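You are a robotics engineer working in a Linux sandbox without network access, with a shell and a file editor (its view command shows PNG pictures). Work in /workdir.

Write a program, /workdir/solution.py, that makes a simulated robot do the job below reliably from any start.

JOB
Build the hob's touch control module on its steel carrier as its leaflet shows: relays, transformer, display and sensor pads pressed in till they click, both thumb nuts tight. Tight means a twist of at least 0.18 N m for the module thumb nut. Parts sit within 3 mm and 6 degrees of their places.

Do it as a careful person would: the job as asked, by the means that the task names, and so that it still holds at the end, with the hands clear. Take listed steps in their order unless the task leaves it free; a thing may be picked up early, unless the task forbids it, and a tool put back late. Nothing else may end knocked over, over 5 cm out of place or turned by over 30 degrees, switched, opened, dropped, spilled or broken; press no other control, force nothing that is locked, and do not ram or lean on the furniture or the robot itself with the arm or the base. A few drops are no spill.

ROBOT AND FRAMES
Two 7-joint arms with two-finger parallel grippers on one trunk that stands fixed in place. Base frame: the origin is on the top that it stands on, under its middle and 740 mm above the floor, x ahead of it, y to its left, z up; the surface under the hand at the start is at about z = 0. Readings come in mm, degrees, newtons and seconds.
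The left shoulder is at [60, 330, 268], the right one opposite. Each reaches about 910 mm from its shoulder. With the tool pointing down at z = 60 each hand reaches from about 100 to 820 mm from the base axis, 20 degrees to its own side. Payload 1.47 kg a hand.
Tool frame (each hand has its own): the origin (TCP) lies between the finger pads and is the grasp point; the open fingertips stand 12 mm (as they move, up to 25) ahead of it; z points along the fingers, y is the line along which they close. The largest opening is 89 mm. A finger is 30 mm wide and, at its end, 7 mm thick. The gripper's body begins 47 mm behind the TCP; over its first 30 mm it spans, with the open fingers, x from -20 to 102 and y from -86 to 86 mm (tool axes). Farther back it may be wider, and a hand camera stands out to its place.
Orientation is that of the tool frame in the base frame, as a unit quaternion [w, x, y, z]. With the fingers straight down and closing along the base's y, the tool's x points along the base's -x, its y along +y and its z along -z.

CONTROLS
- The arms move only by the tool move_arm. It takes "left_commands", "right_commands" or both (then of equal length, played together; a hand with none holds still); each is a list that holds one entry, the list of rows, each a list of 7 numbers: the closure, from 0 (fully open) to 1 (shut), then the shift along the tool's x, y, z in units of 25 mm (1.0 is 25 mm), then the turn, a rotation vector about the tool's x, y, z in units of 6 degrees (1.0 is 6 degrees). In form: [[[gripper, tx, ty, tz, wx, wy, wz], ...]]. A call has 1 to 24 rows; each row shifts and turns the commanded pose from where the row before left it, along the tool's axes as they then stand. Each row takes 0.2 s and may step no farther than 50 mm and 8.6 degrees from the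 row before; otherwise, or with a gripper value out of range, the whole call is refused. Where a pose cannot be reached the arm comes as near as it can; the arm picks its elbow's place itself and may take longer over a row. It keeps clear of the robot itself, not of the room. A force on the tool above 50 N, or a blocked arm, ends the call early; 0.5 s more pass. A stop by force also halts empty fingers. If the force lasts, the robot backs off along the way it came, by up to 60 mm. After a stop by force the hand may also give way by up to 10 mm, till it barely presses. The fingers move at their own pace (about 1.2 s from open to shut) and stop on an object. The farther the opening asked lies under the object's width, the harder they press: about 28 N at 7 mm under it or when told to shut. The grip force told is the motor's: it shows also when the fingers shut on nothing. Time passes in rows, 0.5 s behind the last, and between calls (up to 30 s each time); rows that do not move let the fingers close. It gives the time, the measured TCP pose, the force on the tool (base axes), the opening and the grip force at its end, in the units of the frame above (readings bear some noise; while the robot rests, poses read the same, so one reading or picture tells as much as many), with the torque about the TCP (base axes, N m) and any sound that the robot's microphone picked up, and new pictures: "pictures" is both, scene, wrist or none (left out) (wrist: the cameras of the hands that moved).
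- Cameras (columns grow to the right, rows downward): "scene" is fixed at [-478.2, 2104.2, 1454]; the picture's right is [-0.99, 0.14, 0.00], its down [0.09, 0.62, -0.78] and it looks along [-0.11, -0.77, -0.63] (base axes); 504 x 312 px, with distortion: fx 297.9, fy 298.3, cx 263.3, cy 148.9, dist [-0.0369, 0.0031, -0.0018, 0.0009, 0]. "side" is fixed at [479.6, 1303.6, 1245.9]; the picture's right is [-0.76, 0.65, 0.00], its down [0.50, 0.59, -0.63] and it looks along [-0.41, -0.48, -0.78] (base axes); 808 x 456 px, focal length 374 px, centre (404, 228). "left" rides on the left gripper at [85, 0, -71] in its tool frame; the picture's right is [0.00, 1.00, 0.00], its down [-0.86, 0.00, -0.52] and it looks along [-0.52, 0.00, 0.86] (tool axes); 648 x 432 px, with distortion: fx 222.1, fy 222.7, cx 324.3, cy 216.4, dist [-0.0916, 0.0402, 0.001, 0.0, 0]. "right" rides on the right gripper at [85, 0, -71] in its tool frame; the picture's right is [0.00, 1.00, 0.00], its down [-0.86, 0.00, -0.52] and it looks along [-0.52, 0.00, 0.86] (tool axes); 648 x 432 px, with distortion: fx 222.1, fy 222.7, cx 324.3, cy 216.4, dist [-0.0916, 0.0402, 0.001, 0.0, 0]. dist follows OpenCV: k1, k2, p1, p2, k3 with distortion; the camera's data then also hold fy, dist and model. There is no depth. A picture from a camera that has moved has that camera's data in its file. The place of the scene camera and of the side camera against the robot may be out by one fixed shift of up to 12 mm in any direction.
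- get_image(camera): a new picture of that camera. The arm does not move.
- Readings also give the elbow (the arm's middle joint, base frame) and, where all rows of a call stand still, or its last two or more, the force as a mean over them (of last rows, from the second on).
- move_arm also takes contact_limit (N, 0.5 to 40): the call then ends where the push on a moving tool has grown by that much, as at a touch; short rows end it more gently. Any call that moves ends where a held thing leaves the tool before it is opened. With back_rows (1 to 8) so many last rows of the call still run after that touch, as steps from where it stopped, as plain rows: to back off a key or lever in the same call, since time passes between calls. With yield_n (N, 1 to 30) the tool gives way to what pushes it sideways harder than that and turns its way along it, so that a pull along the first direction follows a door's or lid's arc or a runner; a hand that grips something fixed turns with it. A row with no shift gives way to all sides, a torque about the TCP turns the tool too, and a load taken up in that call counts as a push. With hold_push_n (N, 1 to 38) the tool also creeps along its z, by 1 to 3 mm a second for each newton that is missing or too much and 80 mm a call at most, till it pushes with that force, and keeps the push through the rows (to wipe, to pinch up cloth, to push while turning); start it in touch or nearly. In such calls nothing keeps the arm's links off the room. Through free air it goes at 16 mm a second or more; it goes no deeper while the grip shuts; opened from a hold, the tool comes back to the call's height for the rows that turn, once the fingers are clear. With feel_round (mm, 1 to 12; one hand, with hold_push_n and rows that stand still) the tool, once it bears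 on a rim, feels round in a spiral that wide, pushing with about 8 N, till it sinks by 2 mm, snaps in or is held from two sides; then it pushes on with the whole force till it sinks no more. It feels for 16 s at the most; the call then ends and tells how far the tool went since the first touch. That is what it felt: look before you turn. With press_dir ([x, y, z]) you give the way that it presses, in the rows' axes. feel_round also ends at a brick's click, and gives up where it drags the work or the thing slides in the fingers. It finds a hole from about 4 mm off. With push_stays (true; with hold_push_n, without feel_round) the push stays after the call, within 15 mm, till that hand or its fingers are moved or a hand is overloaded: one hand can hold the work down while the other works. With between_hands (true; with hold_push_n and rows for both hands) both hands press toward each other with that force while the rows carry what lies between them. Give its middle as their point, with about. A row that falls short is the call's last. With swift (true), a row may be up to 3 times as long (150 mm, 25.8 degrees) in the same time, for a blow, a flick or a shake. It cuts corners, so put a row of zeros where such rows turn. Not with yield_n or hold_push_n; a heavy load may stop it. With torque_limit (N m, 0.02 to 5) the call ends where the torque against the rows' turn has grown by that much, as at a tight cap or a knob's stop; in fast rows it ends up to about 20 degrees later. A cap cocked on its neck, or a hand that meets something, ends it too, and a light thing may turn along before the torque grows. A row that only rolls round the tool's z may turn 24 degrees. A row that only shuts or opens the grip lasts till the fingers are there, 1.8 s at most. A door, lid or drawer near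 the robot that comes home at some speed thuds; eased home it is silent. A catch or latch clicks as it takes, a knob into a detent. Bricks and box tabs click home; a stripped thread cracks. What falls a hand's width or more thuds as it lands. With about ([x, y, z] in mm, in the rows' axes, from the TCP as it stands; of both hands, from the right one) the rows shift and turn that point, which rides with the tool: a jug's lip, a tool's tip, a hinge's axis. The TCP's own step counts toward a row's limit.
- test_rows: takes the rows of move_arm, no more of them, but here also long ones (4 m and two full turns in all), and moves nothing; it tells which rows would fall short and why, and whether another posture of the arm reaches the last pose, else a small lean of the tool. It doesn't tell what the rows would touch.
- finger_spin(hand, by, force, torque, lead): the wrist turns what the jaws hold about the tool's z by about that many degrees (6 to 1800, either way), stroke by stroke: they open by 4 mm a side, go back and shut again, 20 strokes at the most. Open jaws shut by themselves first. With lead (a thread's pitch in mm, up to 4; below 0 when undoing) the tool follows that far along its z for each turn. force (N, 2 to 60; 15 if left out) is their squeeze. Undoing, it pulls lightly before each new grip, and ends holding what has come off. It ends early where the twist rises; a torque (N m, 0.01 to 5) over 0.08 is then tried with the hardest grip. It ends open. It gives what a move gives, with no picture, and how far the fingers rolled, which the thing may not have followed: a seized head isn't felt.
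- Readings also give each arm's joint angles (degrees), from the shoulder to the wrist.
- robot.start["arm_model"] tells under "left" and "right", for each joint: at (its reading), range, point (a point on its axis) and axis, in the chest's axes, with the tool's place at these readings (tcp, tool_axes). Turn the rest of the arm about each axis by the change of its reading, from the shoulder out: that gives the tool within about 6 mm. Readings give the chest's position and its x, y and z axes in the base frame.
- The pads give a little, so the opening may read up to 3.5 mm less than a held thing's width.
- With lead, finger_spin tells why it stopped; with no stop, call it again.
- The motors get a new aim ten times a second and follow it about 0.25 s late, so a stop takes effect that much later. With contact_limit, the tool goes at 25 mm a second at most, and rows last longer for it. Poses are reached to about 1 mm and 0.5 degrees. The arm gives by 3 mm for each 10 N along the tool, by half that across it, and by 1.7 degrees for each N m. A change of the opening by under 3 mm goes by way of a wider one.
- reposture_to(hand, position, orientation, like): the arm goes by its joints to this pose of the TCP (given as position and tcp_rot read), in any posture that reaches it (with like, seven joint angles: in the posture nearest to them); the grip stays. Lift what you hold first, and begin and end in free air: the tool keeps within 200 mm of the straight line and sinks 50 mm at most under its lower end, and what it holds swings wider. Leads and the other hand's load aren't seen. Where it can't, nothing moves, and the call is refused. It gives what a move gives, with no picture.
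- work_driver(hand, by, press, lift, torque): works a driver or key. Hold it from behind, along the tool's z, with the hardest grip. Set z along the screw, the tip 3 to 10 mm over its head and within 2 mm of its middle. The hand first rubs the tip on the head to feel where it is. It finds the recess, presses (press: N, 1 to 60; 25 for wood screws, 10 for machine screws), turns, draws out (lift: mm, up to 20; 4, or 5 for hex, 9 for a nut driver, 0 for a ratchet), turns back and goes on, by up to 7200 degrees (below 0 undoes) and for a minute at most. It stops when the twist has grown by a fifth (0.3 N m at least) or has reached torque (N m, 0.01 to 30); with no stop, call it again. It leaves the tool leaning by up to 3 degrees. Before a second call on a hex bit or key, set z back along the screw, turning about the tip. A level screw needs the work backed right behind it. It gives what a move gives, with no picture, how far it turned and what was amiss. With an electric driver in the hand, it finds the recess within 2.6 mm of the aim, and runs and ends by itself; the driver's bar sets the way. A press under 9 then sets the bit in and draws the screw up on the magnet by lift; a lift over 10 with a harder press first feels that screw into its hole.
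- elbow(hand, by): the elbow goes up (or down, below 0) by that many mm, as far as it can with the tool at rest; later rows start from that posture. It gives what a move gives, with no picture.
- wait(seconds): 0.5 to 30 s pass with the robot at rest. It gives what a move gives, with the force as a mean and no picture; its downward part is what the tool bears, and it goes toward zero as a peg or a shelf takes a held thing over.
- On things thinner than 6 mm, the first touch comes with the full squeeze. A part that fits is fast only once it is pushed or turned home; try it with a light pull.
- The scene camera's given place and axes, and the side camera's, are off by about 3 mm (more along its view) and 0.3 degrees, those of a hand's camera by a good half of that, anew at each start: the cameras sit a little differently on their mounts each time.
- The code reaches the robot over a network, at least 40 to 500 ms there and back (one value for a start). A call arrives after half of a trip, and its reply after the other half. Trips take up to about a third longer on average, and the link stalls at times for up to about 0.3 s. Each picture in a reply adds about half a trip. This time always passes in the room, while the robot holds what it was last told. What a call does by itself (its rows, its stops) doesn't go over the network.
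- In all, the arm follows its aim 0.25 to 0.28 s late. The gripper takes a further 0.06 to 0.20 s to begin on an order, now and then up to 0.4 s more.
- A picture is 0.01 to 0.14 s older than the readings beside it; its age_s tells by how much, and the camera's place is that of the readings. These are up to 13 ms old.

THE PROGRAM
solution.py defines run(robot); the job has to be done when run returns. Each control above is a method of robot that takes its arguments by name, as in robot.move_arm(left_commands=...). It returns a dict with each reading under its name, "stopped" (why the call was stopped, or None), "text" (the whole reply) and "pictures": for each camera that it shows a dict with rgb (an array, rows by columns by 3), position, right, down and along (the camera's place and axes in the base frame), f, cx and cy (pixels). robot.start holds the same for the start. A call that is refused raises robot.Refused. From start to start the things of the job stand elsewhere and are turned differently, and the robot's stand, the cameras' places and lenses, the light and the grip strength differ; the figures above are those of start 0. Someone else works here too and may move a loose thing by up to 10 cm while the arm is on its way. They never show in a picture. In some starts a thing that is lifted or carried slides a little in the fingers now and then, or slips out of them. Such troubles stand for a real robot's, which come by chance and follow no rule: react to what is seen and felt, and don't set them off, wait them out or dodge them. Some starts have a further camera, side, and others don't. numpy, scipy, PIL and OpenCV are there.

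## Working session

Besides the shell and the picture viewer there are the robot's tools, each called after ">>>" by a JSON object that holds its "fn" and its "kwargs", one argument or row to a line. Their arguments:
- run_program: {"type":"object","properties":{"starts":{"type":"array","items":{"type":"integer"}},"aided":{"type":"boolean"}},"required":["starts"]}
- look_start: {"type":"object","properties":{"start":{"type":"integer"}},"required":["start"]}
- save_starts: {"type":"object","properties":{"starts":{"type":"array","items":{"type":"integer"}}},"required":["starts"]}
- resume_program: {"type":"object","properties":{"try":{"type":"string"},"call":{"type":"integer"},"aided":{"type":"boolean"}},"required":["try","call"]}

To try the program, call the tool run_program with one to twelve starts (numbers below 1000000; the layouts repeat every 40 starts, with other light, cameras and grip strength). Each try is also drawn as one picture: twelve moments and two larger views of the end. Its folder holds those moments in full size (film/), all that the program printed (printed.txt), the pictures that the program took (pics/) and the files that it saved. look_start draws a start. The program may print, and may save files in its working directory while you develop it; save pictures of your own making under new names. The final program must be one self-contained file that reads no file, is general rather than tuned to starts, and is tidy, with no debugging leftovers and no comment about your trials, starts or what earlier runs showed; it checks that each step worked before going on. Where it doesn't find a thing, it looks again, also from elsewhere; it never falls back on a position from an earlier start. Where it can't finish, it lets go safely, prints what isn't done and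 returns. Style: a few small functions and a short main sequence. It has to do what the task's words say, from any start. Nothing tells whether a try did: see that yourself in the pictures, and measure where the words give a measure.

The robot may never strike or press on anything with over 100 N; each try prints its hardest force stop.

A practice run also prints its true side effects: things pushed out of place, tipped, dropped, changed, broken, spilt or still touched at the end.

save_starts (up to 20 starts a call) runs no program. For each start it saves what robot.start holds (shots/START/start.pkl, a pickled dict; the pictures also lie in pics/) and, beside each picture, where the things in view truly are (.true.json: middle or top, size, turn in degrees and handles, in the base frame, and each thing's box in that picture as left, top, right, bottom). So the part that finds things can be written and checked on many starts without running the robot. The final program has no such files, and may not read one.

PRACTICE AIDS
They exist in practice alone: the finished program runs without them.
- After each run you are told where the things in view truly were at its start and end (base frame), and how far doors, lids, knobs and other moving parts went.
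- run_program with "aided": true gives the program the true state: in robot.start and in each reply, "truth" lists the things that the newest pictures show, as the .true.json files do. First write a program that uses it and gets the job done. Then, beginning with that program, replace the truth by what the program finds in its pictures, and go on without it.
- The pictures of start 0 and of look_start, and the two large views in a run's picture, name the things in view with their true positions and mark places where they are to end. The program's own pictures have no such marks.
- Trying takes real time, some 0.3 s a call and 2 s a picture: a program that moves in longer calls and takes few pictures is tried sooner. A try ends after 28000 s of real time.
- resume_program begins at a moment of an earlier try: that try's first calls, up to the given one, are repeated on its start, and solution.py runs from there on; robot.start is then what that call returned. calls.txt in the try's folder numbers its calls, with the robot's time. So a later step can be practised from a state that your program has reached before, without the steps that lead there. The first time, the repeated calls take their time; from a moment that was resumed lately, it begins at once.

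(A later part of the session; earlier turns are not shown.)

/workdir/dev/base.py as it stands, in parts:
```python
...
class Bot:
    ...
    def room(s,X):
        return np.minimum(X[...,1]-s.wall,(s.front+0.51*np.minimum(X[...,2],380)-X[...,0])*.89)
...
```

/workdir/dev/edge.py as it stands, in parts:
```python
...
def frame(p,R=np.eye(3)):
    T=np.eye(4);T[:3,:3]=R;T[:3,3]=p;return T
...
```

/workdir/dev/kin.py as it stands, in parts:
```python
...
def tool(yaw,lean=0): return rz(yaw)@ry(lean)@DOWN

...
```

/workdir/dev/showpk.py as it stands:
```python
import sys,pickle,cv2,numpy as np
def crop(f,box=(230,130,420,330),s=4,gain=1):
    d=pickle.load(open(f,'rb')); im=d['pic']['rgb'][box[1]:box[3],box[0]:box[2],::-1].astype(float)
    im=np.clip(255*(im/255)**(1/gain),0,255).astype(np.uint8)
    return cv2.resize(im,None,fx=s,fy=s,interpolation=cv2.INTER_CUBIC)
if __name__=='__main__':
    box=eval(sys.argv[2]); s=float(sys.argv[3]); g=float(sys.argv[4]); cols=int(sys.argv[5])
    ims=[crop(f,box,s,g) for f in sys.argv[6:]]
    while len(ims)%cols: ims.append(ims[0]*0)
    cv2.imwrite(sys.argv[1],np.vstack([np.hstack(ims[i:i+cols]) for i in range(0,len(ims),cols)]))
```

View /workdir/pics/a.png

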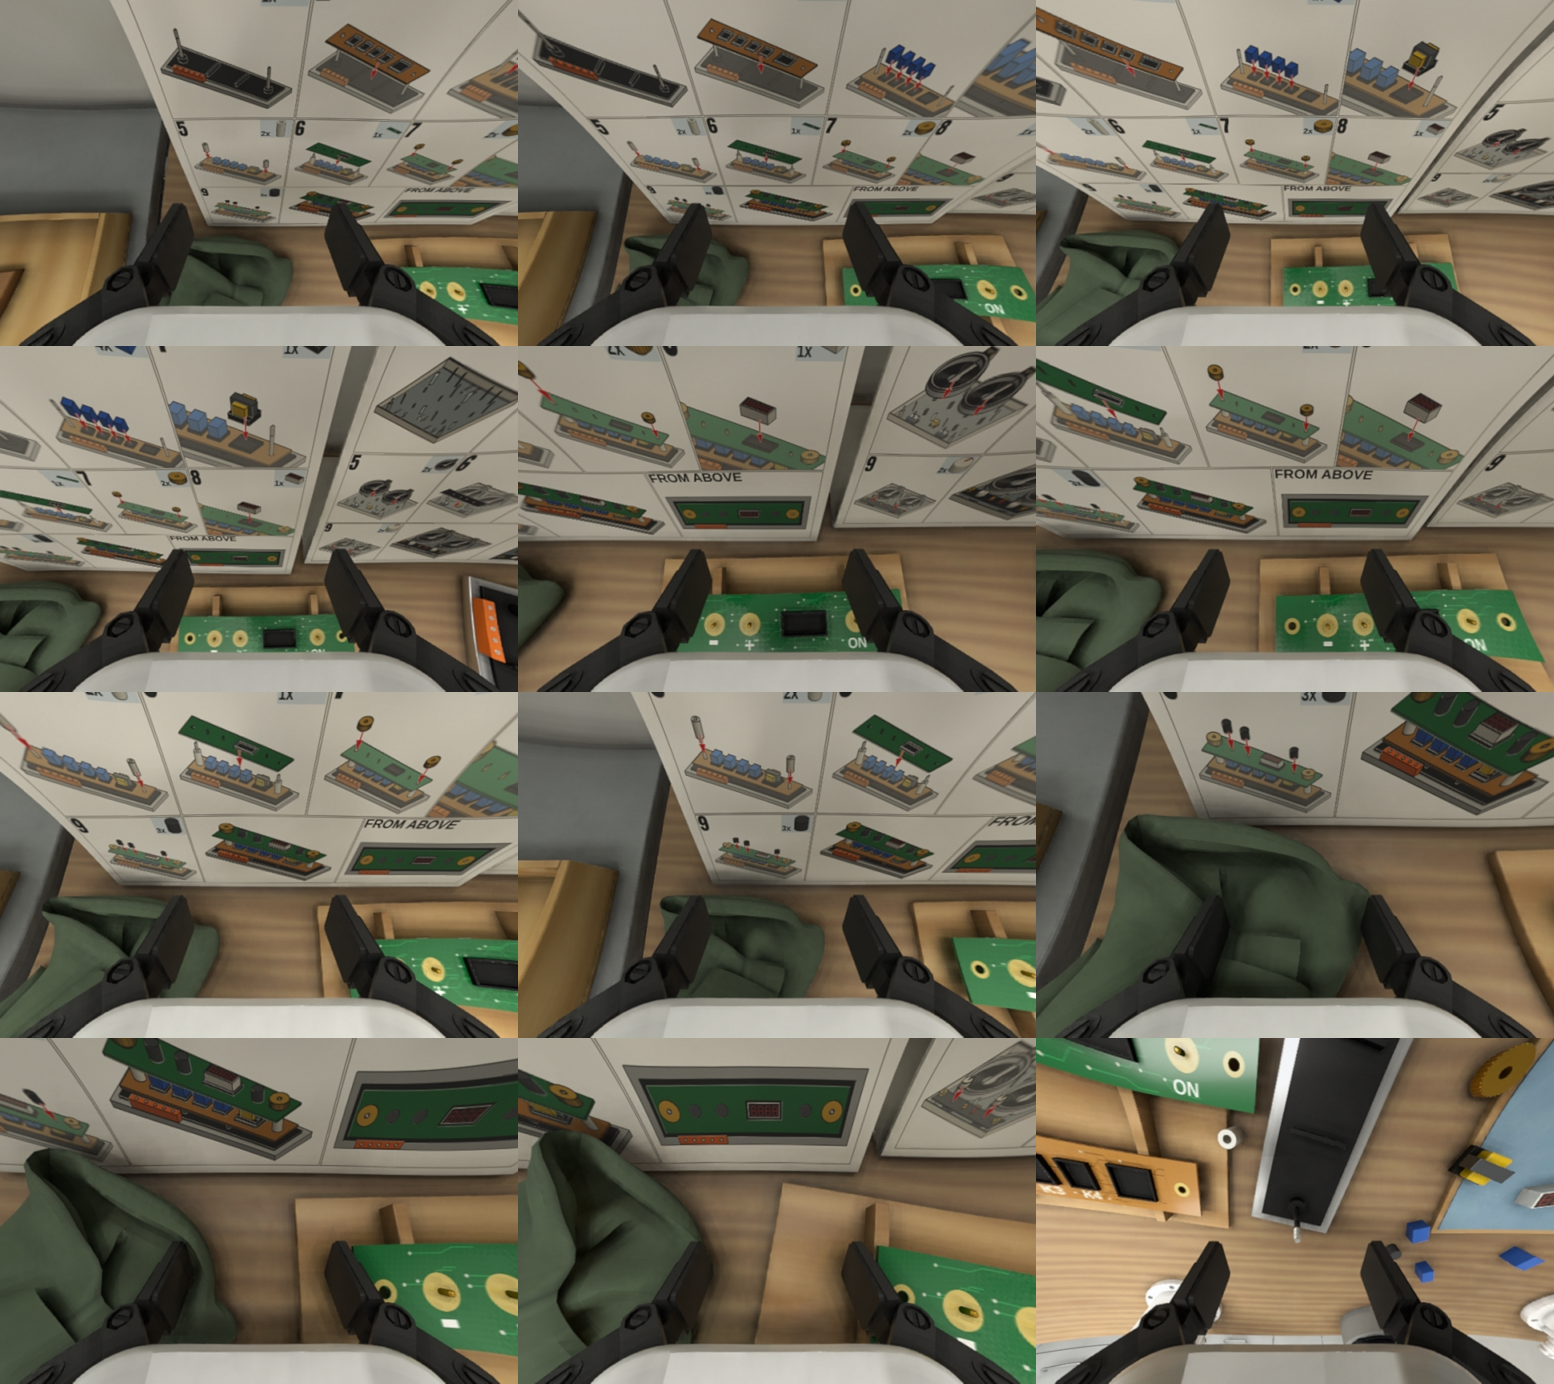

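```bash
mkdir -p /workdir/src; cd /workdir/src; cat > a_geometry.py <<'E'
"""Builds the hob's touch control module on its steel carrier, in the order of the leaflet.

Lengths are in mm and angles in degrees. A pose is a 4 x 4 matrix, in the base frame unless said otherwise.
"""
from dataclasses import dataclass

import cv2
import numpy as np
from numpy.linalg import inv, norm
from scipy.optimize import least_squares
from scipy.spatial.transform import Rotation


class Trouble(Exception):
    """A step did not work out."""


# ---------------------------------------------------------------- geometry

def pose(at=(0, 0, 0), turn=np.eye(3)):
    result = np.eye(4)
    result[:3, :3], result[:3, 3] = turn, at
    return result


def spin(vector):
    return Rotation.from_rotvec(vector, degrees=True).as_matrix()


def spin_vector(turn):
    return Rotation.from_matrix(turn).as_rotvec(degrees=True)


def flat(x, y, z, yaw=0):
    return pose((x, y, z), spin((0, 0, yaw)))


def raised(frame, by):
    return flat(0, 0, by) @ frame


def apply(frame, points):
    return np.asarray(points, float) @ frame[:3, :3].T + frame[:3, 3]


def yaw_of(frame):
    return np.degrees(np.arctan2(frame[1, 0], frame[0, 0]))


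def tilt_of(frame):
    return np.degrees(np.arccos(np.clip(frame[2, 2], -1, 1)))


def pointing_down(yaw, lean=0):
    """Tool axes. At yaw 0 the camera is on the robot's side; a lean above 0 raises the camera's side."""
    return spin((0, 0, yaw)) @ spin((0, lean + 180, 0))


def box(size, at=(0, 0, 0)):
    """Corners of a box that stands on the given point."""
    return np.array([[x, y, z] for x in (-.5, .5) for y in (-.5, .5) for z in (0, 1)]) * size + at


def drum(width, height, at=(0, 0, 0)):
    """Corners of an upright cylinder that stands on the given point."""
    angles = np.radians(np.arange(0, 360, 15))
    levels = (0, height) if height else (0,)
    return np.array([[np.cos(a) * width / 2, np.sin(a) * width / 2, z] for a in angles for z in levels]) + at


def skin(solid, step):
    """Points all over the box that bounds a solid."""
    low, high = solid.min(0), solid.max(0)
    grid = np.stack(np.meshgrid(*[np.linspace(a, b, int((b - a) / step) + 2) for a, b in zip(low, high)]), -1)
    grid = grid.reshape(-1, 3)
    return grid[((grid == low) | (grid == high)).any(1)]


E
python - <<'E'
import numpy as np,sys
sys.path.insert(0,'/workdir/dev'); sys.path.insert(0,'/workdir/src')
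from kin import tool
from a_geometry import *
print(np.abs(tool(33,20)-pointing_down(33,20)).max())
E
cd /workdir; ls runs/007_start0/; python dev/showpk.py pics/a.png "(130,190,520,432)" 2 1.5 2 runs/007_start0/gap89.pkl runs/007_start0/gap60.pkl runs/007_start0/gap40.pkl runs/007_start0/gap0.pkl
```

```text
3.3306690738754696e-16
board0.pkl
board1.pkl
board2.pkl
board3.pkl
board4.pkl
board5.pkl
board6.pkl
calls.txt
carrier0.pkl
carrier1.pkl
carrier2.pkl
carrier3.pkl
carrier4.pkl
film
film.png
gap0.pkl
gap10.pkl
gap25.pkl
gap40.pkl
gap60.pkl
gap89.pkl
pics
printed.txt
solution.py
```

View /workdir/pics/a.png

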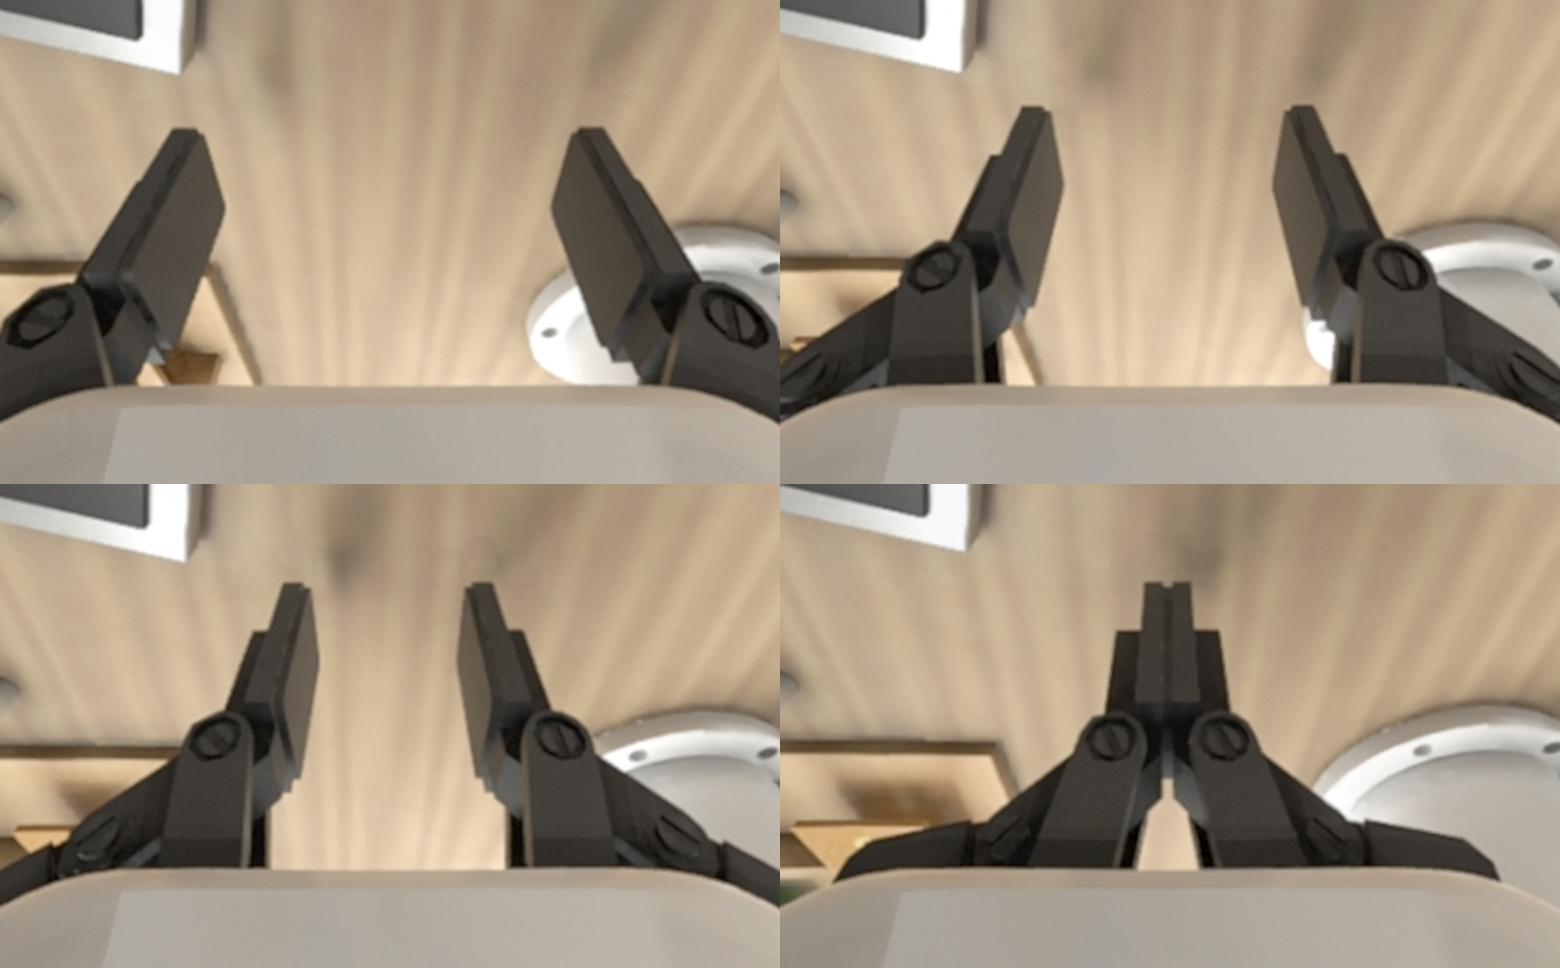

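```bash
cd /workdir/src; cat > b_hand.py <<'E'
# ---------------------------------------------------------------- the hand and the table

WIDEST = 89
CAMERA = pose((85, 0, -71), spin((0, -31.13, 0)) @ spin((0, 0, 90)))


def fingertip(gap):
    """How far the fingertips stand ahead of the TCP."""
    return np.sqrt(55 ** 2 - ((gap - 16) / 2) ** 2) - 29.7


def finger_solids(gap):
    end = fingertip(gap)
    pieces = ((31, 7, 18, 18), (32, 13, 30, 47), (36, 40, 37, 75))
    return [box((40, 172, 30), (0, 0, -77))] + [
        box((wide, thick, long), (0, side * (gap + thick) / 2, end - back))
        for wide, thick, long, back in pieces for side in (-1, 1)]


def hand_points(gap, step):
    body = [box((62, 100, 50), (71, 0, -97)), box((80, 124, 80), (0, 0, -157)), box((90, 90, 60), (0, 0, -217))]
    return np.vstack([skin(solid, step) for solid in finger_solids(gap)] + [skin(solid, 2 * step) for solid in body])


class Relief:
    """The height of whatever stands on the table, on a grid."""
    CORNER, CELL, SHAPE = np.array([-200, -900]), 1.5, (640, 1200)

    def __init__(self, things, margin):
        self.heights = np.zeros(self.SHAPE, np.float32)
        solids = [apply(thing.pose, solid) for thing in things for solid in thing.solids]
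        for solid in sorted(solids, key=lambda corners: corners[:, 2].max()):
            rim = cv2.convexHull(np.round(self.cells(solid)).astype(np.int32))
            cv2.fillConvexPoly(self.heights, rim[..., ::-1].copy(), float(solid[:, 2].max()))
        size = 2 * round(margin / self.CELL) + 1
        self.heights = cv2.dilate(self.heights, cv2.getStructuringElement(cv2.MORPH_ELLIPSE, (size, size)))

    def cells(self, points):
        return (points[..., :2] - self.CORNER) / self.CELL

    def under(self, points):
        cells = np.clip(np.round(self.cells(points)).astype(int), 0, np.array(self.SHAPE) - 1)
        return self.heights[cells[..., 0], cells[..., 1]]

    def clearance(self, points):
        return (points[..., 2] - self.under(points)).min(-1)


@dataclass
class Room:
    """The wall on the right and the foot of the leaflet, which leans back."""
    wall: float
    front: float

    def clearance(self, points):
        ahead = (self.front + 0.51 * np.minimum(points[..., 2], 380) - points[..., 0]) * 0.89
        return np.minimum(points[..., 1] - self.wall, ahead)


class Chain:
    """An arm's kinematics, for many postures at once."""

    def __init__(self, start, name):
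        model, chest = start["arm_model"][name], np.array(start["chest position"])
        self.rest, self.limits = np.array(model["at"]), np.array(model["range"])
        self.axes = np.array(model["axis"]) / norm(model["axis"], axis=1, keepdims=True)
        self.points = np.array(model["point"]) + chest
        self.tool = pose(np.array(model["tcp"]) + chest, np.array(model["tool_axes"]).T)
        self.base = self.points[0] * (1, 1, 0)

    def forward(self, postures):
        """The tool's place and axes, and a point on each joint's axis with that axis."""
        cross = np.cross(np.eye(3), self.axes[:, None])
        angles = np.radians(postures - self.rest)[..., None, None]
        turns = np.eye(3) + np.sin(angles) * cross + (1 - np.cos(angles)) * (cross @ cross)
        turn, shift, points, axes = np.tile(np.eye(3), (len(postures), 1, 1)), 0, [], []
        for joint in range(7):
            points.append(turn @ self.points[joint] + shift)
            axes.append(turn @ self.axes[joint])
            turn = turn @ turns[:, joint]
            shift = points[-1] - turn @ self.points[joint]
        return turn @ self.tool[:3, 3] + shift, turn @ self.tool[:3, :3], np.stack(points, 1), np.stack(axes, 1)

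    def guesses(self, tool):
        wrist = apply(tool, (0, 0, -247)) - self.base
        bearing = np.degrees(np.arctan2(wrist[1], wrist[0])) * np.sign(self.axes[0, 2])
        return np.array([[bearing - swivel, shoulder, swivel, 130, roll, pitch, 0]
                         for swivel in range(-90, 91, 30) for shoulder in (-30, 25)
                         for roll, pitch in ((0, 60), (0, -50), (90, 60), (-90, 60))], float)

    def inverse(self, tool, postures):
        """Those postures that reach the pose, each found from one of the given ones, and which these were."""
        for _ in range(20):
            place, turn, points, axes = self.forward(postures)
            twist = np.radians(spin_vector(tool[:3, :3] @ turn.transpose(0, 2, 1)))
            error = np.hstack([(tool[:3, 3] - place) / 300, twist])
            if np.abs(error).max() < 2e-3:
                break
            effect = np.concatenate([np.cross(axes, place[:, None] - points) / 300, axes], 2)
            weights = np.linalg.solve(effect.transpose(0, 2, 1) @ effect + 1e-3 * np.eye(6), error[..., None])
            step = np.degrees(effect @ weights)[..., 0]
            postures = postures + step / np.maximum(1, np.abs(step).max(1, keepdims=True) / 40)
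        return postures, np.abs(error).max(1) < 4e-3

    def slack(self, postures):
        return np.minimum(postures - self.limits[:, 0], self.limits[:, 1] - postures).min(1)

    def balls(self, postures):
        """Middles and radii of balls that cover the arm from the elbow to the hand."""
        place, turn, points, _ = self.forward(postures)
        elbow, wrist = points[:, 3], points[:, 5]
        middles = [elbow, (elbow + wrist) / 2, wrist, points[:, 6], place - 70 * turn[..., 2] + 25 * turn[..., 0]]
        return np.stack(middles, 1), np.array([125, 85, 95, 55, 90])


E
cat > c_arm.py <<'E'
# ---------------------------------------------------------------- moving an arm

TRAVEL_HEIGHT = 92


class Arm:
    def __init__(self, cell, name):
        self.cell, self.name = cell, name
        self.chain = Chain(cell.robot.start, name)
        self.aim, self.grip = self.pose, 0.0
        self.load = np.zeros((0, 3))
        self.mount, self.offsets = np.zeros(6), []

    def read(self, key):
        return np.array(self.cell.reply[f"{self.name}_{key}"], float)

    @property
    def pose(self):
        return pose(self.read("position"), Rotation.from_quat(np.roll(self.read("tcp_rot"), -1)).as_matrix())

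    @property
    def joints(self):
        return self.read("joint angles")

    @property
    def gap(self):
        return float(self.read("finger_gap"))

    @property
    def other(self):
        return next(arm for arm in self.cell.arms if arm is not self)

    def clearance(self, postures):
        """How far the arm's links stay from the room, the table and the robot's pole."""
        middles, radii = self.chain.balls(postures)
        free = np.min([self.cell.room.clearance(middles), norm(middles[..., :2], axis=-1) - 30], 0) - radii
        return np.minimum(free[:, :4].min(1), (middles[..., 2] - radii)[:, :3].min(1) - 20)

    def distance(self, postures, other_posture):
        """How far the arm stays from the other one."""
        middles, radii = self.chain.balls(postures)
        others = self.other.chain.balls(other_posture[None])[0][0]
        return (norm(middles[:, :, None] - others, axis=-1) - radii[:, None] - radii).min((1, 2))

    def plan(self, *tools):
        """The best posture for the first pose from which the others can be reached too, and its cost."""
        postures, good = self.chain.inverse(tools[0], np.vstack([self.chain.guesses(tools[0]), self.joints]))
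        first = postures = (postures + 180) % 360 - 180
        strain = np.zeros(len(first))
        for tool in tools:
            postures, reached = self.chain.inverse(tool, postures)
            free, slack = self.clearance(postures), self.chain.slack(postures)
            good &= reached & (free > 0) & (slack > 4)
            strain = np.maximum(strain, np.maximum(0, 40 - free) / 10 + np.maximum(0, 25 - slack) / 5
                                + np.maximum(0, 32 - np.abs(postures[:, 5])) / 10
                                + (600 - self.chain.forward(postures)[2][:, 3, 2]) / 100
                                + np.abs(postures[:, 4]) / 100 + np.abs(postures[:, 2]) / 200)
            if not good.any():
                return None, np.inf
        cost = np.where(good, strain + np.abs(first - self.joints).sum(1) / 400, np.inf)
        return first[cost.argmin()], cost.min()

    def free_way(self, start, end):
        postures = np.linspace(start, end, 30)
        place, turn = self.chain.forward(postures)[:2]
        hand = np.vstack([hand_points(self.gap, 100), self.load])
        hand = place[:, None] + hand @ turn.transpose(0, 2, 1)
        margins = ((self.clearance(postures), 10), (self.cell.room.clearance(hand).min(1), 20),
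                   (hand[..., 2].min(1), TRAVEL_HEIGHT), (self.distance(postures, self.other.joints), 0))
        return all(free.min() >= min(wanted, free[0] - 2, free[-1] - 2) for free, wanted in margins)

    def ways(self, end):
        """Series of postures that lead to the given one through free air, the direct one first."""
        start, chance = self.joints, np.random.default_rng(0)
        if self.free_way(start, end):
            yield [start, end]
        for spread in np.linspace(4, 50, 400):
            between = start + (end - start) * chance.uniform(.2, .8) + chance.normal(size=7) * spread
            if self.chain.slack(between[None])[0] > 5 and self.free_way(start, between) and self.free_way(between, end):
                yield [start, between, end]

    def legs(self, start, end):
        """Cuts a move of the joints into legs on which the tool keeps near the straight line."""
        places = self.chain.forward(np.linspace(start, end, 15))[0]
        bulge = norm(places - np.linspace(places[0], places[-1], 15), axis=1).max()
        if bulge < 130 and places[:, 2].min() > min(places[0, 2], places[-1, 2]) - 30:
            return [end]
        return self.legs(start, (start + end) / 2) + self.legs((start + end) / 2, end)

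    def reposture(self, tool, posture):
        quaternion = np.roll(Rotation.from_matrix(tool[:3, :3]).as_quat(), 1)
        self.cell.reply = self.cell.robot.reposture_to(
            hand=self.name, position=tool[:3, 3].tolist(), orientation=quaternion.tolist(), like=posture.tolist())
        self.aim = tool
        if self.cell.reply["stopped"]:
            self.aim = self.pose
            raise Trouble(f"the {self.name} arm was stopped on its way")

    def travel(self, tool, *then):
        """Goes to a pose in free air, in a posture that also suits the poses that are to follow."""
        posture = self.plan(tool, *then)[0]
        if posture is None:
            raise Trouble(f"the {self.name} arm cannot reach {tool[:3, 3].round()}")
        if self.distance(np.linspace(self.joints, posture, 10), self.other.joints).min() < 60:
            self.other.park()
        self.swing(tool, posture)

    def swing(self, tool, posture):
        for attempt in range(6):
            way = next((way for count, way in enumerate(self.ways(posture)) if count >= attempt), None)
            if way is None:
                break
            try:
                for leg in [leg for ends in zip(way, way[1:]) for leg in self.legs(*ends)][:-1]:
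                    place, turn = self.chain.forward(leg[None])[:2]
                    self.reposture(pose(place[0], turn[0]), leg)
                return self.reposture(tool, posture)
            except self.cell.robot.Refused:
                continue
        raise Trouble(f"the {self.name} arm found no way to {tool[:3, 3].round()}")

    def park(self):
        """Folds the arm away on its own side."""
        side = np.sign(self.chain.base[1])
        for swing in (75, 55, 35, 15, 0):
            place = self.chain.base + spin((0, 0, side * swing)) @ (290, 0, 430)
            tool = pose(place, pointing_down(180 + side * swing))
            if norm(self.pose[:3, 3] - place) < 10:
                return
            posture = self.plan(tool)[0]
            if posture is not None and self.cell.room.clearance(apply(tool, hand_points(WIDEST, 100))).min() > 40:
                return self.swing(tool, posture)

    def play(self, rows, **options):
        rows = [[self.grip, *map(float, row)] for row in rows]
        reply = self.cell.reply = self.cell.robot.move_arm(**{f"{self.name}_commands": [rows]}, **options)
        if reply["stopped"] or "hold_push_n" in options:
            self.aim = self.pose
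        return reply

    def move(self, tool, step=30, **options):
        """Goes straight to a pose. Tells whether it got there without a stop."""
        shift, twist = tool[:3, 3] - self.aim[:3, 3], spin_vector(self.aim[:3, :3].T @ tool[:3, :3])
        count = int(max(norm(shift) / step, norm(twist) / 8)) + 1
        rows = [np.r_[(self.aim[:3, :3] @ spin(twist * row / count)).T @ shift / 25, twist / 6] / count
                for row in range(count)] + [np.zeros(6)]
        self.aim = tool
        return not any(self.play(rows[row:row + 24], **options)["stopped"] for row in range(0, len(rows), 24))

    def shift(self, by, **options):
        return self.move(flat(*by) @ self.aim, **options)

    def jaws(self, gap):
        self.grip = float(np.clip(1 - gap / WIDEST, 0, 1))
        self.play([np.zeros(6)])

    def press(self, force, **options):
        return self.play(np.zeros((4, 6)), hold_push_n=force, **options)

    def look(self):
        picture = self.play([np.zeros(6)], pictures="wrist")["pictures"][self.name]
        given = pose(picture["position"], np.stack([picture[axis] for axis in ("right", "down", "along")], 1))
        given[:3, :3] = Rotation.from_matrix(given[:3, :3]).as_matrix()
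        self.offsets.append((given @ inv(CAMERA) - self.pose)[:3, 3])
        return View(picture, flat(*-np.mean(self.offsets, 0)) @ given @ inv(CAMERA), self.gap, self.mount)


E
cat > d_view.py <<'E'
# ---------------------------------------------------------------- pictures and outlines

def nudge(values):
    return pose(values[:3], spin(values[3:]))


class View:
    """A picture from a hand's camera. The mount, a correction of the camera's place, is shared with the arm."""

    def __init__(self, picture, tool, gap, mount):
        self.image, self.tool, self.gap, self.mount = picture["rgb"].astype(np.float32), tool, gap, mount
        self.matrix = np.array([[picture["f"], 0, picture["cx"] - .5], [0, picture["fy"], picture["cy"] - .5], [0, 0, 1]])
        self.distortion = np.array(picture["dist"], float)

    @property
    def camera(self):
        return self.tool @ CAMERA @ nudge(self.mount)

    def project(self, points):
        seen = apply(inv(self.camera), points)
        xy = seen[..., :2] / np.maximum(seen[..., 2:], 1)
        r2 = np.minimum((xy ** 2).sum(-1, keepdims=True), 9)
        k1, k2, p1, p2, k3 = self.distortion
        xy = xy * (1 + r2 * (k1 + r2 * (k2 + r2 * k3)) + 2 * (xy @ [p2, p1])[..., None]) + r2 * [p2, p1]
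        return xy * np.diag(self.matrix)[:2] + self.matrix[:2, 2]

    def rays(self, pixels):
        pixels = np.array(pixels, float).reshape(-1, 1, 2)
        xy = cv2.undistortPointsIter(pixels, self.matrix, self.distortion, None, None, (3, 40, 1e-6))[:, 0]
        return np.c_[xy, np.ones(len(xy))] @ self.camera[:3, :3].T

    def sample(self, pixels, image=None):
        pixels = pixels.astype(np.float32)
        return cv2.remap(self.image if image is None else image, pixels[..., 0], pixels[..., 1],
                         cv2.INTER_CUBIC, borderMode=cv2.BORDER_REPLICATE)

    def hides(self, frame, solids, points, grow):
        """Which points lie behind the boxes that bound the given solids."""
        eye = apply(inv(frame), self.camera[:3, 3])
        sight = apply(inv(frame), points) - eye + 1e-9
        hidden = np.zeros(len(points), bool)
        for solid in solids:
            low, high = (solid.min(0) - grow - eye) / sight, (solid.max(0) + grow - eye) / sight
            enter, leave = np.minimum(low, high).max(1), np.maximum(low, high).min(1)
            hidden |= (enter < leave) & (enter < .998) & (leave > 0)
        return hidden

    def shows(self, points):
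        pixels = self.project(points)
        inside = (pixels > 4).all(1) & (pixels < (643, 372)).all(1)
        return inside & ~self.hides(self.tool, finger_solids(self.gap), points, 1.5)

    def outline(self, frame, solids, blockers=()):
        """Points along the visible outlines of the solids, in their frame, and the normals there in the picture."""
        points, ways, owners = [], [], []
        for index, solid in enumerate(solids):
            pixels = self.project(apply(frame, solid))
            rim = cv2.convexHull(pixels.astype(np.float32), returnPoints=False)[:, 0]
            for a, b in zip(rim, np.roll(rim, -1)):
                length = norm(pixels[a] - pixels[b])
                count = int(np.clip(length / 3, 1, 25))
                for share in (np.arange(count) + .5) / count if length > .8 else ():
                    points.append(solid[a] + share * (solid[b] - solid[a]))
                    ways.append(solid[b] - solid[a])
                    owners.append(index)
        points, ways, owners = np.reshape(points, (-1, 3)), np.reshape(ways, (-1, 3)), np.array(owners)
        places = apply(frame, points)
        along = self.project(apply(frame, points + 1e-3 * ways)) - self.project(places)
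        normals = along[:, ::-1] * (1, -1) / norm(along, axis=1, keepdims=True)
        seen = self.shows(places)
        for index, solid in enumerate(solids):
            if np.ptp(solid[:, 2]) > 0:
                seen &= ~self.hides(frame, [solid], places, -.1) | (owners == index)
        for thing in blockers:
            seen &= ~self.hides(thing.pose, thing.solids, places, .5)
        return points[seen], normals[seen]

    def edges(self, pixels, normals, reach):
        """The nearest strong edge across each pixel, and whether there is one."""
        steps = np.arange(-reach - 1, reach + 1.01, .25)
        colours = self.sample(pixels[:, None] + steps[:, None] * normals[:, None])
        slopes, steps = norm(colours[:, 4:] - colours[:, :-4], axis=2), steps[3:-3]
        peaks = (slopes[:, 1:-1] >= slopes[:, :-2]) & (slopes[:, 1:-1] > slopes[:, 2:])
        best = np.argmax(peaks * slopes[:, 1:-1] * np.exp(-.5 * (steps / reach) ** 2), 1)
        before, top, after = (slopes[np.arange(len(best)), best + k] for k in range(3))
        finer = np.clip((before - after) / np.minimum(2 * (before - 2 * top + after), -1e-6), -1, 1)
        return pixels + (steps[best] + finer / 4)[:, None] * normals, peaks.any(1) & (top > 5)


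def fit(views, frame, solids, slack, reaches=(4, 2.5, 1.5, 1.5), axes=np.eye(3), blockers=(), calibrate=False):
    """Moves the solids' outlines onto the edges in the views. Gives the pose and the share of outline that fits.

    The slack says how far the pose may be off along and about the axes. With calibrate, the mount is fitted too.
    """
    mount, values, errors = views[0].mount.copy(), np.zeros(12 if calibrate else 6), np.zeros(0)

    def moved(values):
        if calibrate:
            views[0].mount[:] = mount + values[6:] * (2, 2, 2, .25, .25, .25)
        change = values[:6] * slack
        return pose(frame[:3, 3] + axes @ change[:3], spin(axes @ change[3:]) @ frame[:3, :3])

    def misses(values):
        now = moved(values)
        return np.concatenate([((view.project(apply(now, points)) - edges) * normals).sum(1)
                               for view, points, edges, normals in matches] + [values * .3])

    for reach in reaches:
        now, matches, total = moved(values), [], 0
        for view in views:
            points, normals = view.outline(now, solids, blockers)
            if len(points):
                edges, found = view.edges(view.project(apply(now, points)), normals, reach)
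                matches.append((view, points[found], edges[found], normals[found]))
                total += len(points)
        values = least_squares(misses, values, loss="cauchy", f_scale=.15 * reach + .1, max_nfev=15).x
        errors = misses(values)[:-len(values)]
    return moved(values), (np.abs(errors) < .6).sum() / max(total, 1)


E
cat > /workdir/dev/x.py <<'E'
"""experiment support on top of the real core"""
import sys,pickle,glob,os,time
for _f in sorted(glob.glob('/workdir/src/[a-z]_*.py')):
    exec(compile(open(_f).read(),_f,'exec'),globals())
np.set_printoptions(precision=2,suppress=True,linewidth=160)
def desc(T): return np.r_[T[:3,3],Rotation.from_matrix(T[:3,:3]).as_euler('xyz',degrees=True)]
class XCell:
    def __init__(s,robot,wall=-490,front=528):
        s.robot=robot; s.reply=robot.start; s.room=Room(wall,front)
        if 'arm_model' not in robot.start:
            st=pickle.load(open('/workdir/shots/0/start.pkl','rb')); robot.start['arm_model']=st['arm_model']; robot.start['chest position']=st['chest position']
        s.arms=[Arm(s,'left'),Arm(s,'right')]; s.left,s.right=s.arms
        for a in s.arms: a.grip=0. if a.gap>85 else (1. if a.read('grasp_force')>3 else 1-a.gap/89)
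def show(a,tag=''):
    r=a.cell.reply; h=a.name
    known=('t:','left_','right_','chest','left joints','right joints')
    print(tag,r['t'],np.array(r[h+'_position']),'F',r[h+'_wrist_force'],'T',r[h+'_torque'],'gap',r[h+'_finger_gap'],r[h+'_grasp_force'],[l[:150] for l in r['text'].split('\n') if not l.startswith(known)])
def snap(a,name):
    v=a.look(); a.cell.truth=a.cell.reply.get('truth'); save(v,name,a.cell.truth); return v
def save(v,name,truth=None):
    d=dict(v.__dict__); d['image']=v.image.astype(np.uint8); d['truth']=truth; pickle.dump(d,open(f'{name}.pk','wb'))
def load(f,mount=None):
    d=pickle.load(open(f,'rb')); v=View.__new__(View); v.__dict__.update(d); v.image=v.image.astype(np.float32)
    if mount is not None: v.mount=mount
    return v
def tr(c,n): print('   truth',[(t['centre'],t['yaw'],t['tilt'],t['foot_top_z']) for t in c.truth if n in t['name']])
def picture(v,centre=None,half=60,s=4,gain=1.,outl=()):
    im=np.clip(255*(v.image[...,::-1]/255)**(1/gain),0,255).astype(np.uint8)
    im=cv2.resize(im,None,fx=s,fy=s,interpolation=cv2.INTER_CUBIC)
    for T,sol,col in outl:
        for u in v.project(apply(T,v.outline(T,sol)[0])): cv2.circle(im,tuple(np.round((u+.5)*s-.5).astype(int)),1,col,-1)
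    if centre is None: return im
    u=v.project(np.array(centre,float)) if len(centre)==3 else np.array(centre)
    return cv2.getRectSubPix(im,(int(2*half*s),int(2*half*s)),tuple(float(x) for x in (u+.5)*s))
def grid(ims,cols,out='/workdir/pics/a.png'):
    ims=list(ims)
    while len(ims)%cols: ims.append(ims[0]*0)
    cv2.imwrite(out,np.vstack([np.hstack(ims[i:i+cols]) for i in range(0,len(ims),cols)]))
E
cd /workdir; cat > solution.py <<'E'
import sys; sys.path.insert(0,'/workdir/dev')
from x import *
def run(robot):
    c=XCell(robot); L,R=c.arms
    R.jaws(40); R.shift((0,0,90)); R.jaws(89)
    things={'relay':(223,-17,8),'trafo':(308,-40,21),'display':(277,-128,16),'nut':(376,-21,7),'pad':(188,4,8)}
    for n,p in things.items():
        for k,yaw in enumerate((19,109,199,289)):
            Rt=pointing_down(yaw,-12); T=pose((0,0,0),Rt); cam=T@CAMERA
            pos=np.array(p)-cam[:3,2]*np.array([1,1,1])*170-cam[:3,3]; pos[2]=max(pos[2],105)
            try:
                t=time.time(); R.travel(pose(pos,Rt)); snap(R,f'{n}{k}')
            except Trouble as e: print(n,yaw,e)
E
```

```text
(no output)
```

>>> {"fn": "resume_program", "kwargs": {
  "try": "012_start0",
  "call": 67,
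  "aided": true
}}

```text
start 0: the program ran to its end; ended at 224 s after 50 calls; force stops 0; side effects: none; picture: runs/013_start0/film.png
truly, at the start (base frame, mm): module carrier middle [366.0, 106.0, 37.0], turned 164.0 degrees; brown power board middle [319.0, 430.0, 28.0], turned -89.0 degrees; green touch board middle [429.0, 432.0, 29.0], turned -89.0 degrees; white spacer middle [347.0, 254.0, 15.0], turned 169.0 degrees; white spacer middle [302.0, -295.0, 15.0], turned 32.0 degrees; blue relay middle [179.0, -171.0, 10.0], turned -115.0 degrees; blue relay middle [440.0, -340.0, 10.0], turned -56.0 degrees; blue relay middle [223.0, -17.0, 8.0], turned -161.0 degrees; small transformer middle [308.0, -40.0, 21.0], turned 69.0 degrees; digit display middle [277.0, -128.0, 16.0], turned -79.0 degrees; sensor pad middle [188.0, 4.0, 8.0], turned -71.0 degrees; sensor pad middle [459.0, -202.0, 8.0], turned -55.0 degrees; sensor pad middle [485.0, -36.0, 8.0], turned 101.0 degrees; module thumb nut middle [457.0, -91.0, 8.0], turned 168.0 degrees; module thumb nut middle [376.0, -21.0, 7.0], turned 13.0 degrees; leaflet middle [625.0, -267.0, 133.0], turned -90.0 degrees
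truly, at the end (base frame, mm): module carrier middle [365.0, 106.0, 37.0], turned 164.0 degrees; brown power board middle [366.0, 106.0, 28.0], turned 164.0 degrees; green touch board middle [429.0, 432.0, 29.0], turned -89.0 degrees; white spacer middle [347.0, 254.0, 15.0], turned 169.0 degrees; white spacer middle [302.0, -295.0, 15.0], turned 32.0 degrees; blue relay middle [179.0, -171.0, 10.0], turned -115.0 degrees; blue relay middle [409.0, 94.0, 37.0], turned 165.0 degrees; blue relay middle [223.0, -17.0, 8.0], turned -161.0 degrees; blue relay middle [150.0, -53.0, 10.0], turned -71.0 degrees; small transformer middle [308.0, -40.0, 21.0], turned 69.0 degrees; digit display middle [277.0, -128.0, 16.0], turned -79.0 degrees; sensor pad middle [188.0, 4.0, 8.0], turned -71.0 degrees; sensor pad middle [485.0, -36.0, 8.0], turned 101.0 degrees; module thumb nut middle [457.0, -91.0, 8.0], turned 168.0 degrees; module thumb nut middle [376.0, -21.0, 7.0], turned 13.0 degrees; kit board with a blue mat middle [334.0, -160.0, 11.0], turned -90.0 degrees
```

```bash
cd /workdir; python - <<'E'
import sys; sys.path.insert(0,'dev')
from x import *
things={'relay':(223,-17,8),'trafo':(308,-40,21),'display':(277,-128,16),'nut':(376,-21,7),'pad':(188,4,8)}
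grid([picture(load(f'runs/013_start0/{n}{k}.pk'),p,32,5,1.4) for n,p in things.items() for k in range(4)],4)
E
```

```text
(no output)
```

View /workdir/pics/a.png

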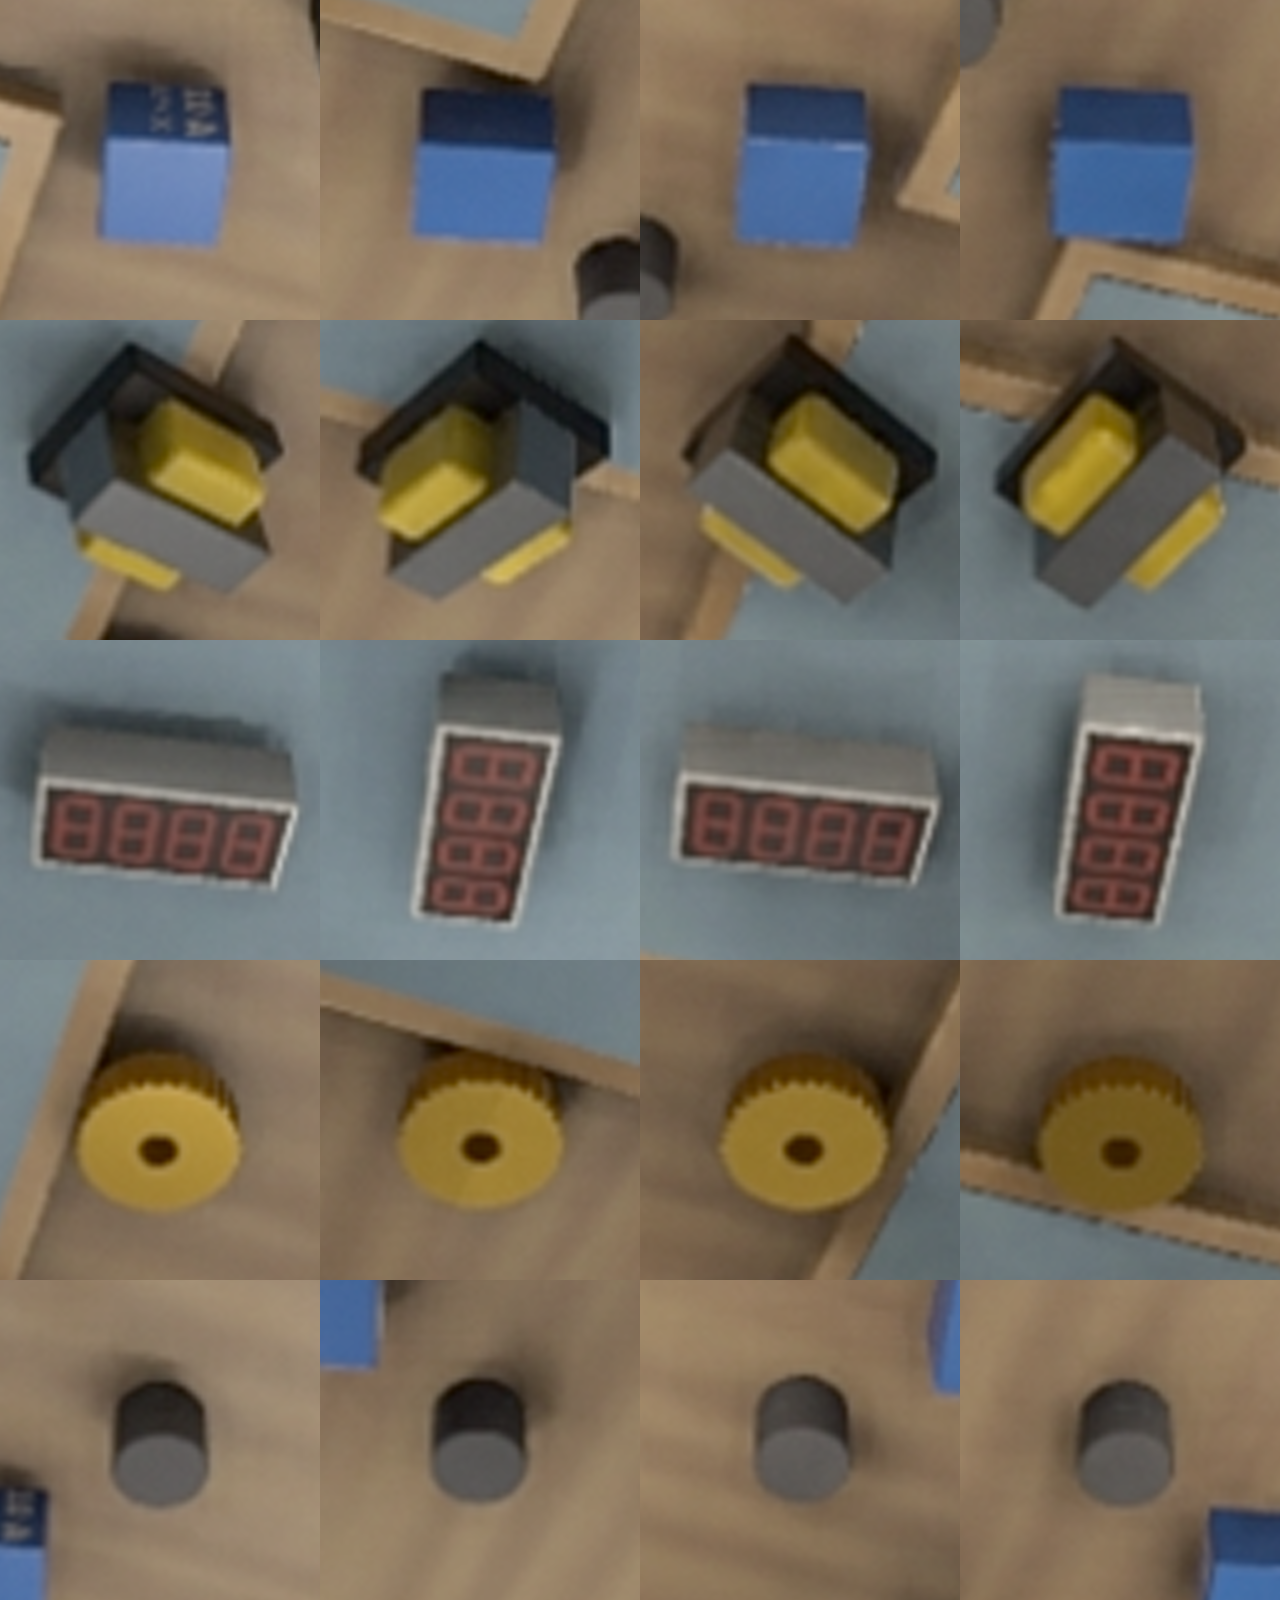

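```bash
cd /workdir
cat > dev/dims.py <<'E'
from x import *
def fit_dims(views,T,build,p,free=np.ones(6),its=(3,2.5,2,1.5,1.5,1.2)):
    p=np.array(p,float); x=np.r_[np.zeros(6),p]
    for reach in its:
        Tx=T@nudge(x[:6]*free); sol=build(*x[6:]); obs=[]
        for v in views:
            pts,nr=v.outline(Tx,sol)
            for k,S in enumerate(sol):
                pk,nk=v.outline(Tx,[S])
                if not len(pk): continue
                keep=(norm(pk[:,None]-pts,axis=2).min(1)<1e-6); pk,nk=pk[keep],nk[keep]
                if not len(pk): continue
                e,ok=v.edges(v.project(apply(Tx,pk)),nk,reach)
                lo,sz=S.min(0),np.maximum(np.ptp(S,axis=0),1e-9)
                obs.append((v,k,((pk-lo)/sz)[ok],e[ok],nk[ok]))
        def res(x):
            Tx=T@nudge(x[:6]*free); sol=build(*x[6:])
            return np.concatenate([((v.project(apply(Tx,sol[k].min(0)+b*np.ptp(sol[k],axis=0)))-e)*n).sum(1) for v,k,b,e,n in obs]+[.02*(x-np.r_[np.zeros(6),p])])
        r=least_squares(res,x,loss='cauchy',f_scale=.15*reach+.1); x=r.x
    print('dims',x[6:],'share',(np.abs(r.fun)<.6).mean())
    return T@nudge(x[:6]*free),build(*x[6:])
E
python - <<'E'
import sys; sys.path.insert(0,'dev')
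from dims import *
mount=pickle.load(open('runs/010_start0/state.pkl','rb'))[0]['right']
vs=[load(f'runs/013_start0/trafo{k}.pk',mount) for k in range(4)]
best=(0,)
for ax in range(0,360,45):
    T=pose((308,-40,21),spin(10*np.array([np.cos(np.radians(ax)),np.sin(np.radians(ax)),0]))@spin((0,0,69)))@flat(0,0,-12)
    T,q=fit(vs,T,[box((32,28,4)),box((28,10,20),(0,0,4))],(3,3,3,8,8,8),reaches=(5,3,2,1.5))
    if q>best[0]: best=(q,T)
print(best[0],desc(best[1]))
T,sol=fit_dims(vs,best[1],lambda bx,by,bz,cx,cy,wx,wy,w0,w1:[box((bx,by,bz)),box((cx,cy,24-bz),(0,0,bz)),box((wx,wy,w1-w0),(0,0,w0))],[32,28,4,28,10,18,25,8,20])
ims=[picture(v,(308,-40,21),32,6,1.4,[(T,sol,(0,0,255))]) for v in vs]
print(desc(T))
vs=[load(f'runs/013_start0/nut{k}.pk',mount) for k in range(4)]
T,sol=fit_dims(vs,flat(376,-21,0),lambda d,h,hole:[drum(d,h,(0,0,14-h)),drum(hole,0,(0,0,14))],[26,8,6],np.array([1,1,1,0,0,0])); print(desc(T))
ims+=[picture(v,(376,-21,7),32,6,1.4,[(T,sol,(0,0,255))]) for v in vs]
vs=[load(f'runs/013_start0/display{k}.pk',mount) for k in range(4)]
T,sol=fit_dims(vs,flat(277,-128,9,-79),lambda a,b,c,d,e:[box((a,b,c)),box((d,e,0),(0,0,c))],[40,18,14,37,15],np.array([1,1,1,0,0,1])); print(desc(T))
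ims+=[picture(v,(277,-128,16),32,6,1.4,[(T,sol,(0,0,255))]) for v in vs]
vs=[load(f'runs/013_start0/pad{k}.pk',mount) for k in range(4)]
T,sol=fit_dims(vs,flat(188,4,0),lambda d,h:[drum(d,h)],[16,15],np.array([1,1,1,0,0,0])); print(desc(T))
grid(ims,4)
E
```

```text
0.569811320754717 [308.11 -41.77  10.57  -3.2    9.45  68.78]
dims [31.29 27.27  7.82 31.5  10.34 18.04 25.23  8.63 20.38] share 0.8930635838150289
[308.15 -41.78   9.89  -3.1    9.02  69.24]
dims [26.41  8.98  6.49] share 0.9074074074074074
[376.28 -21.5    0.61   0.     0.     0.  ]
dims [37.62 15.24 15.22 37.54 15.47] share 0.9088145896656535
[ 277.26 -127.88    8.69    0.      0.    -79.09]
dims [16.19 13.89] share 0.984375
[188.62   3.89   1.13   0.     0.     0.  ]
```

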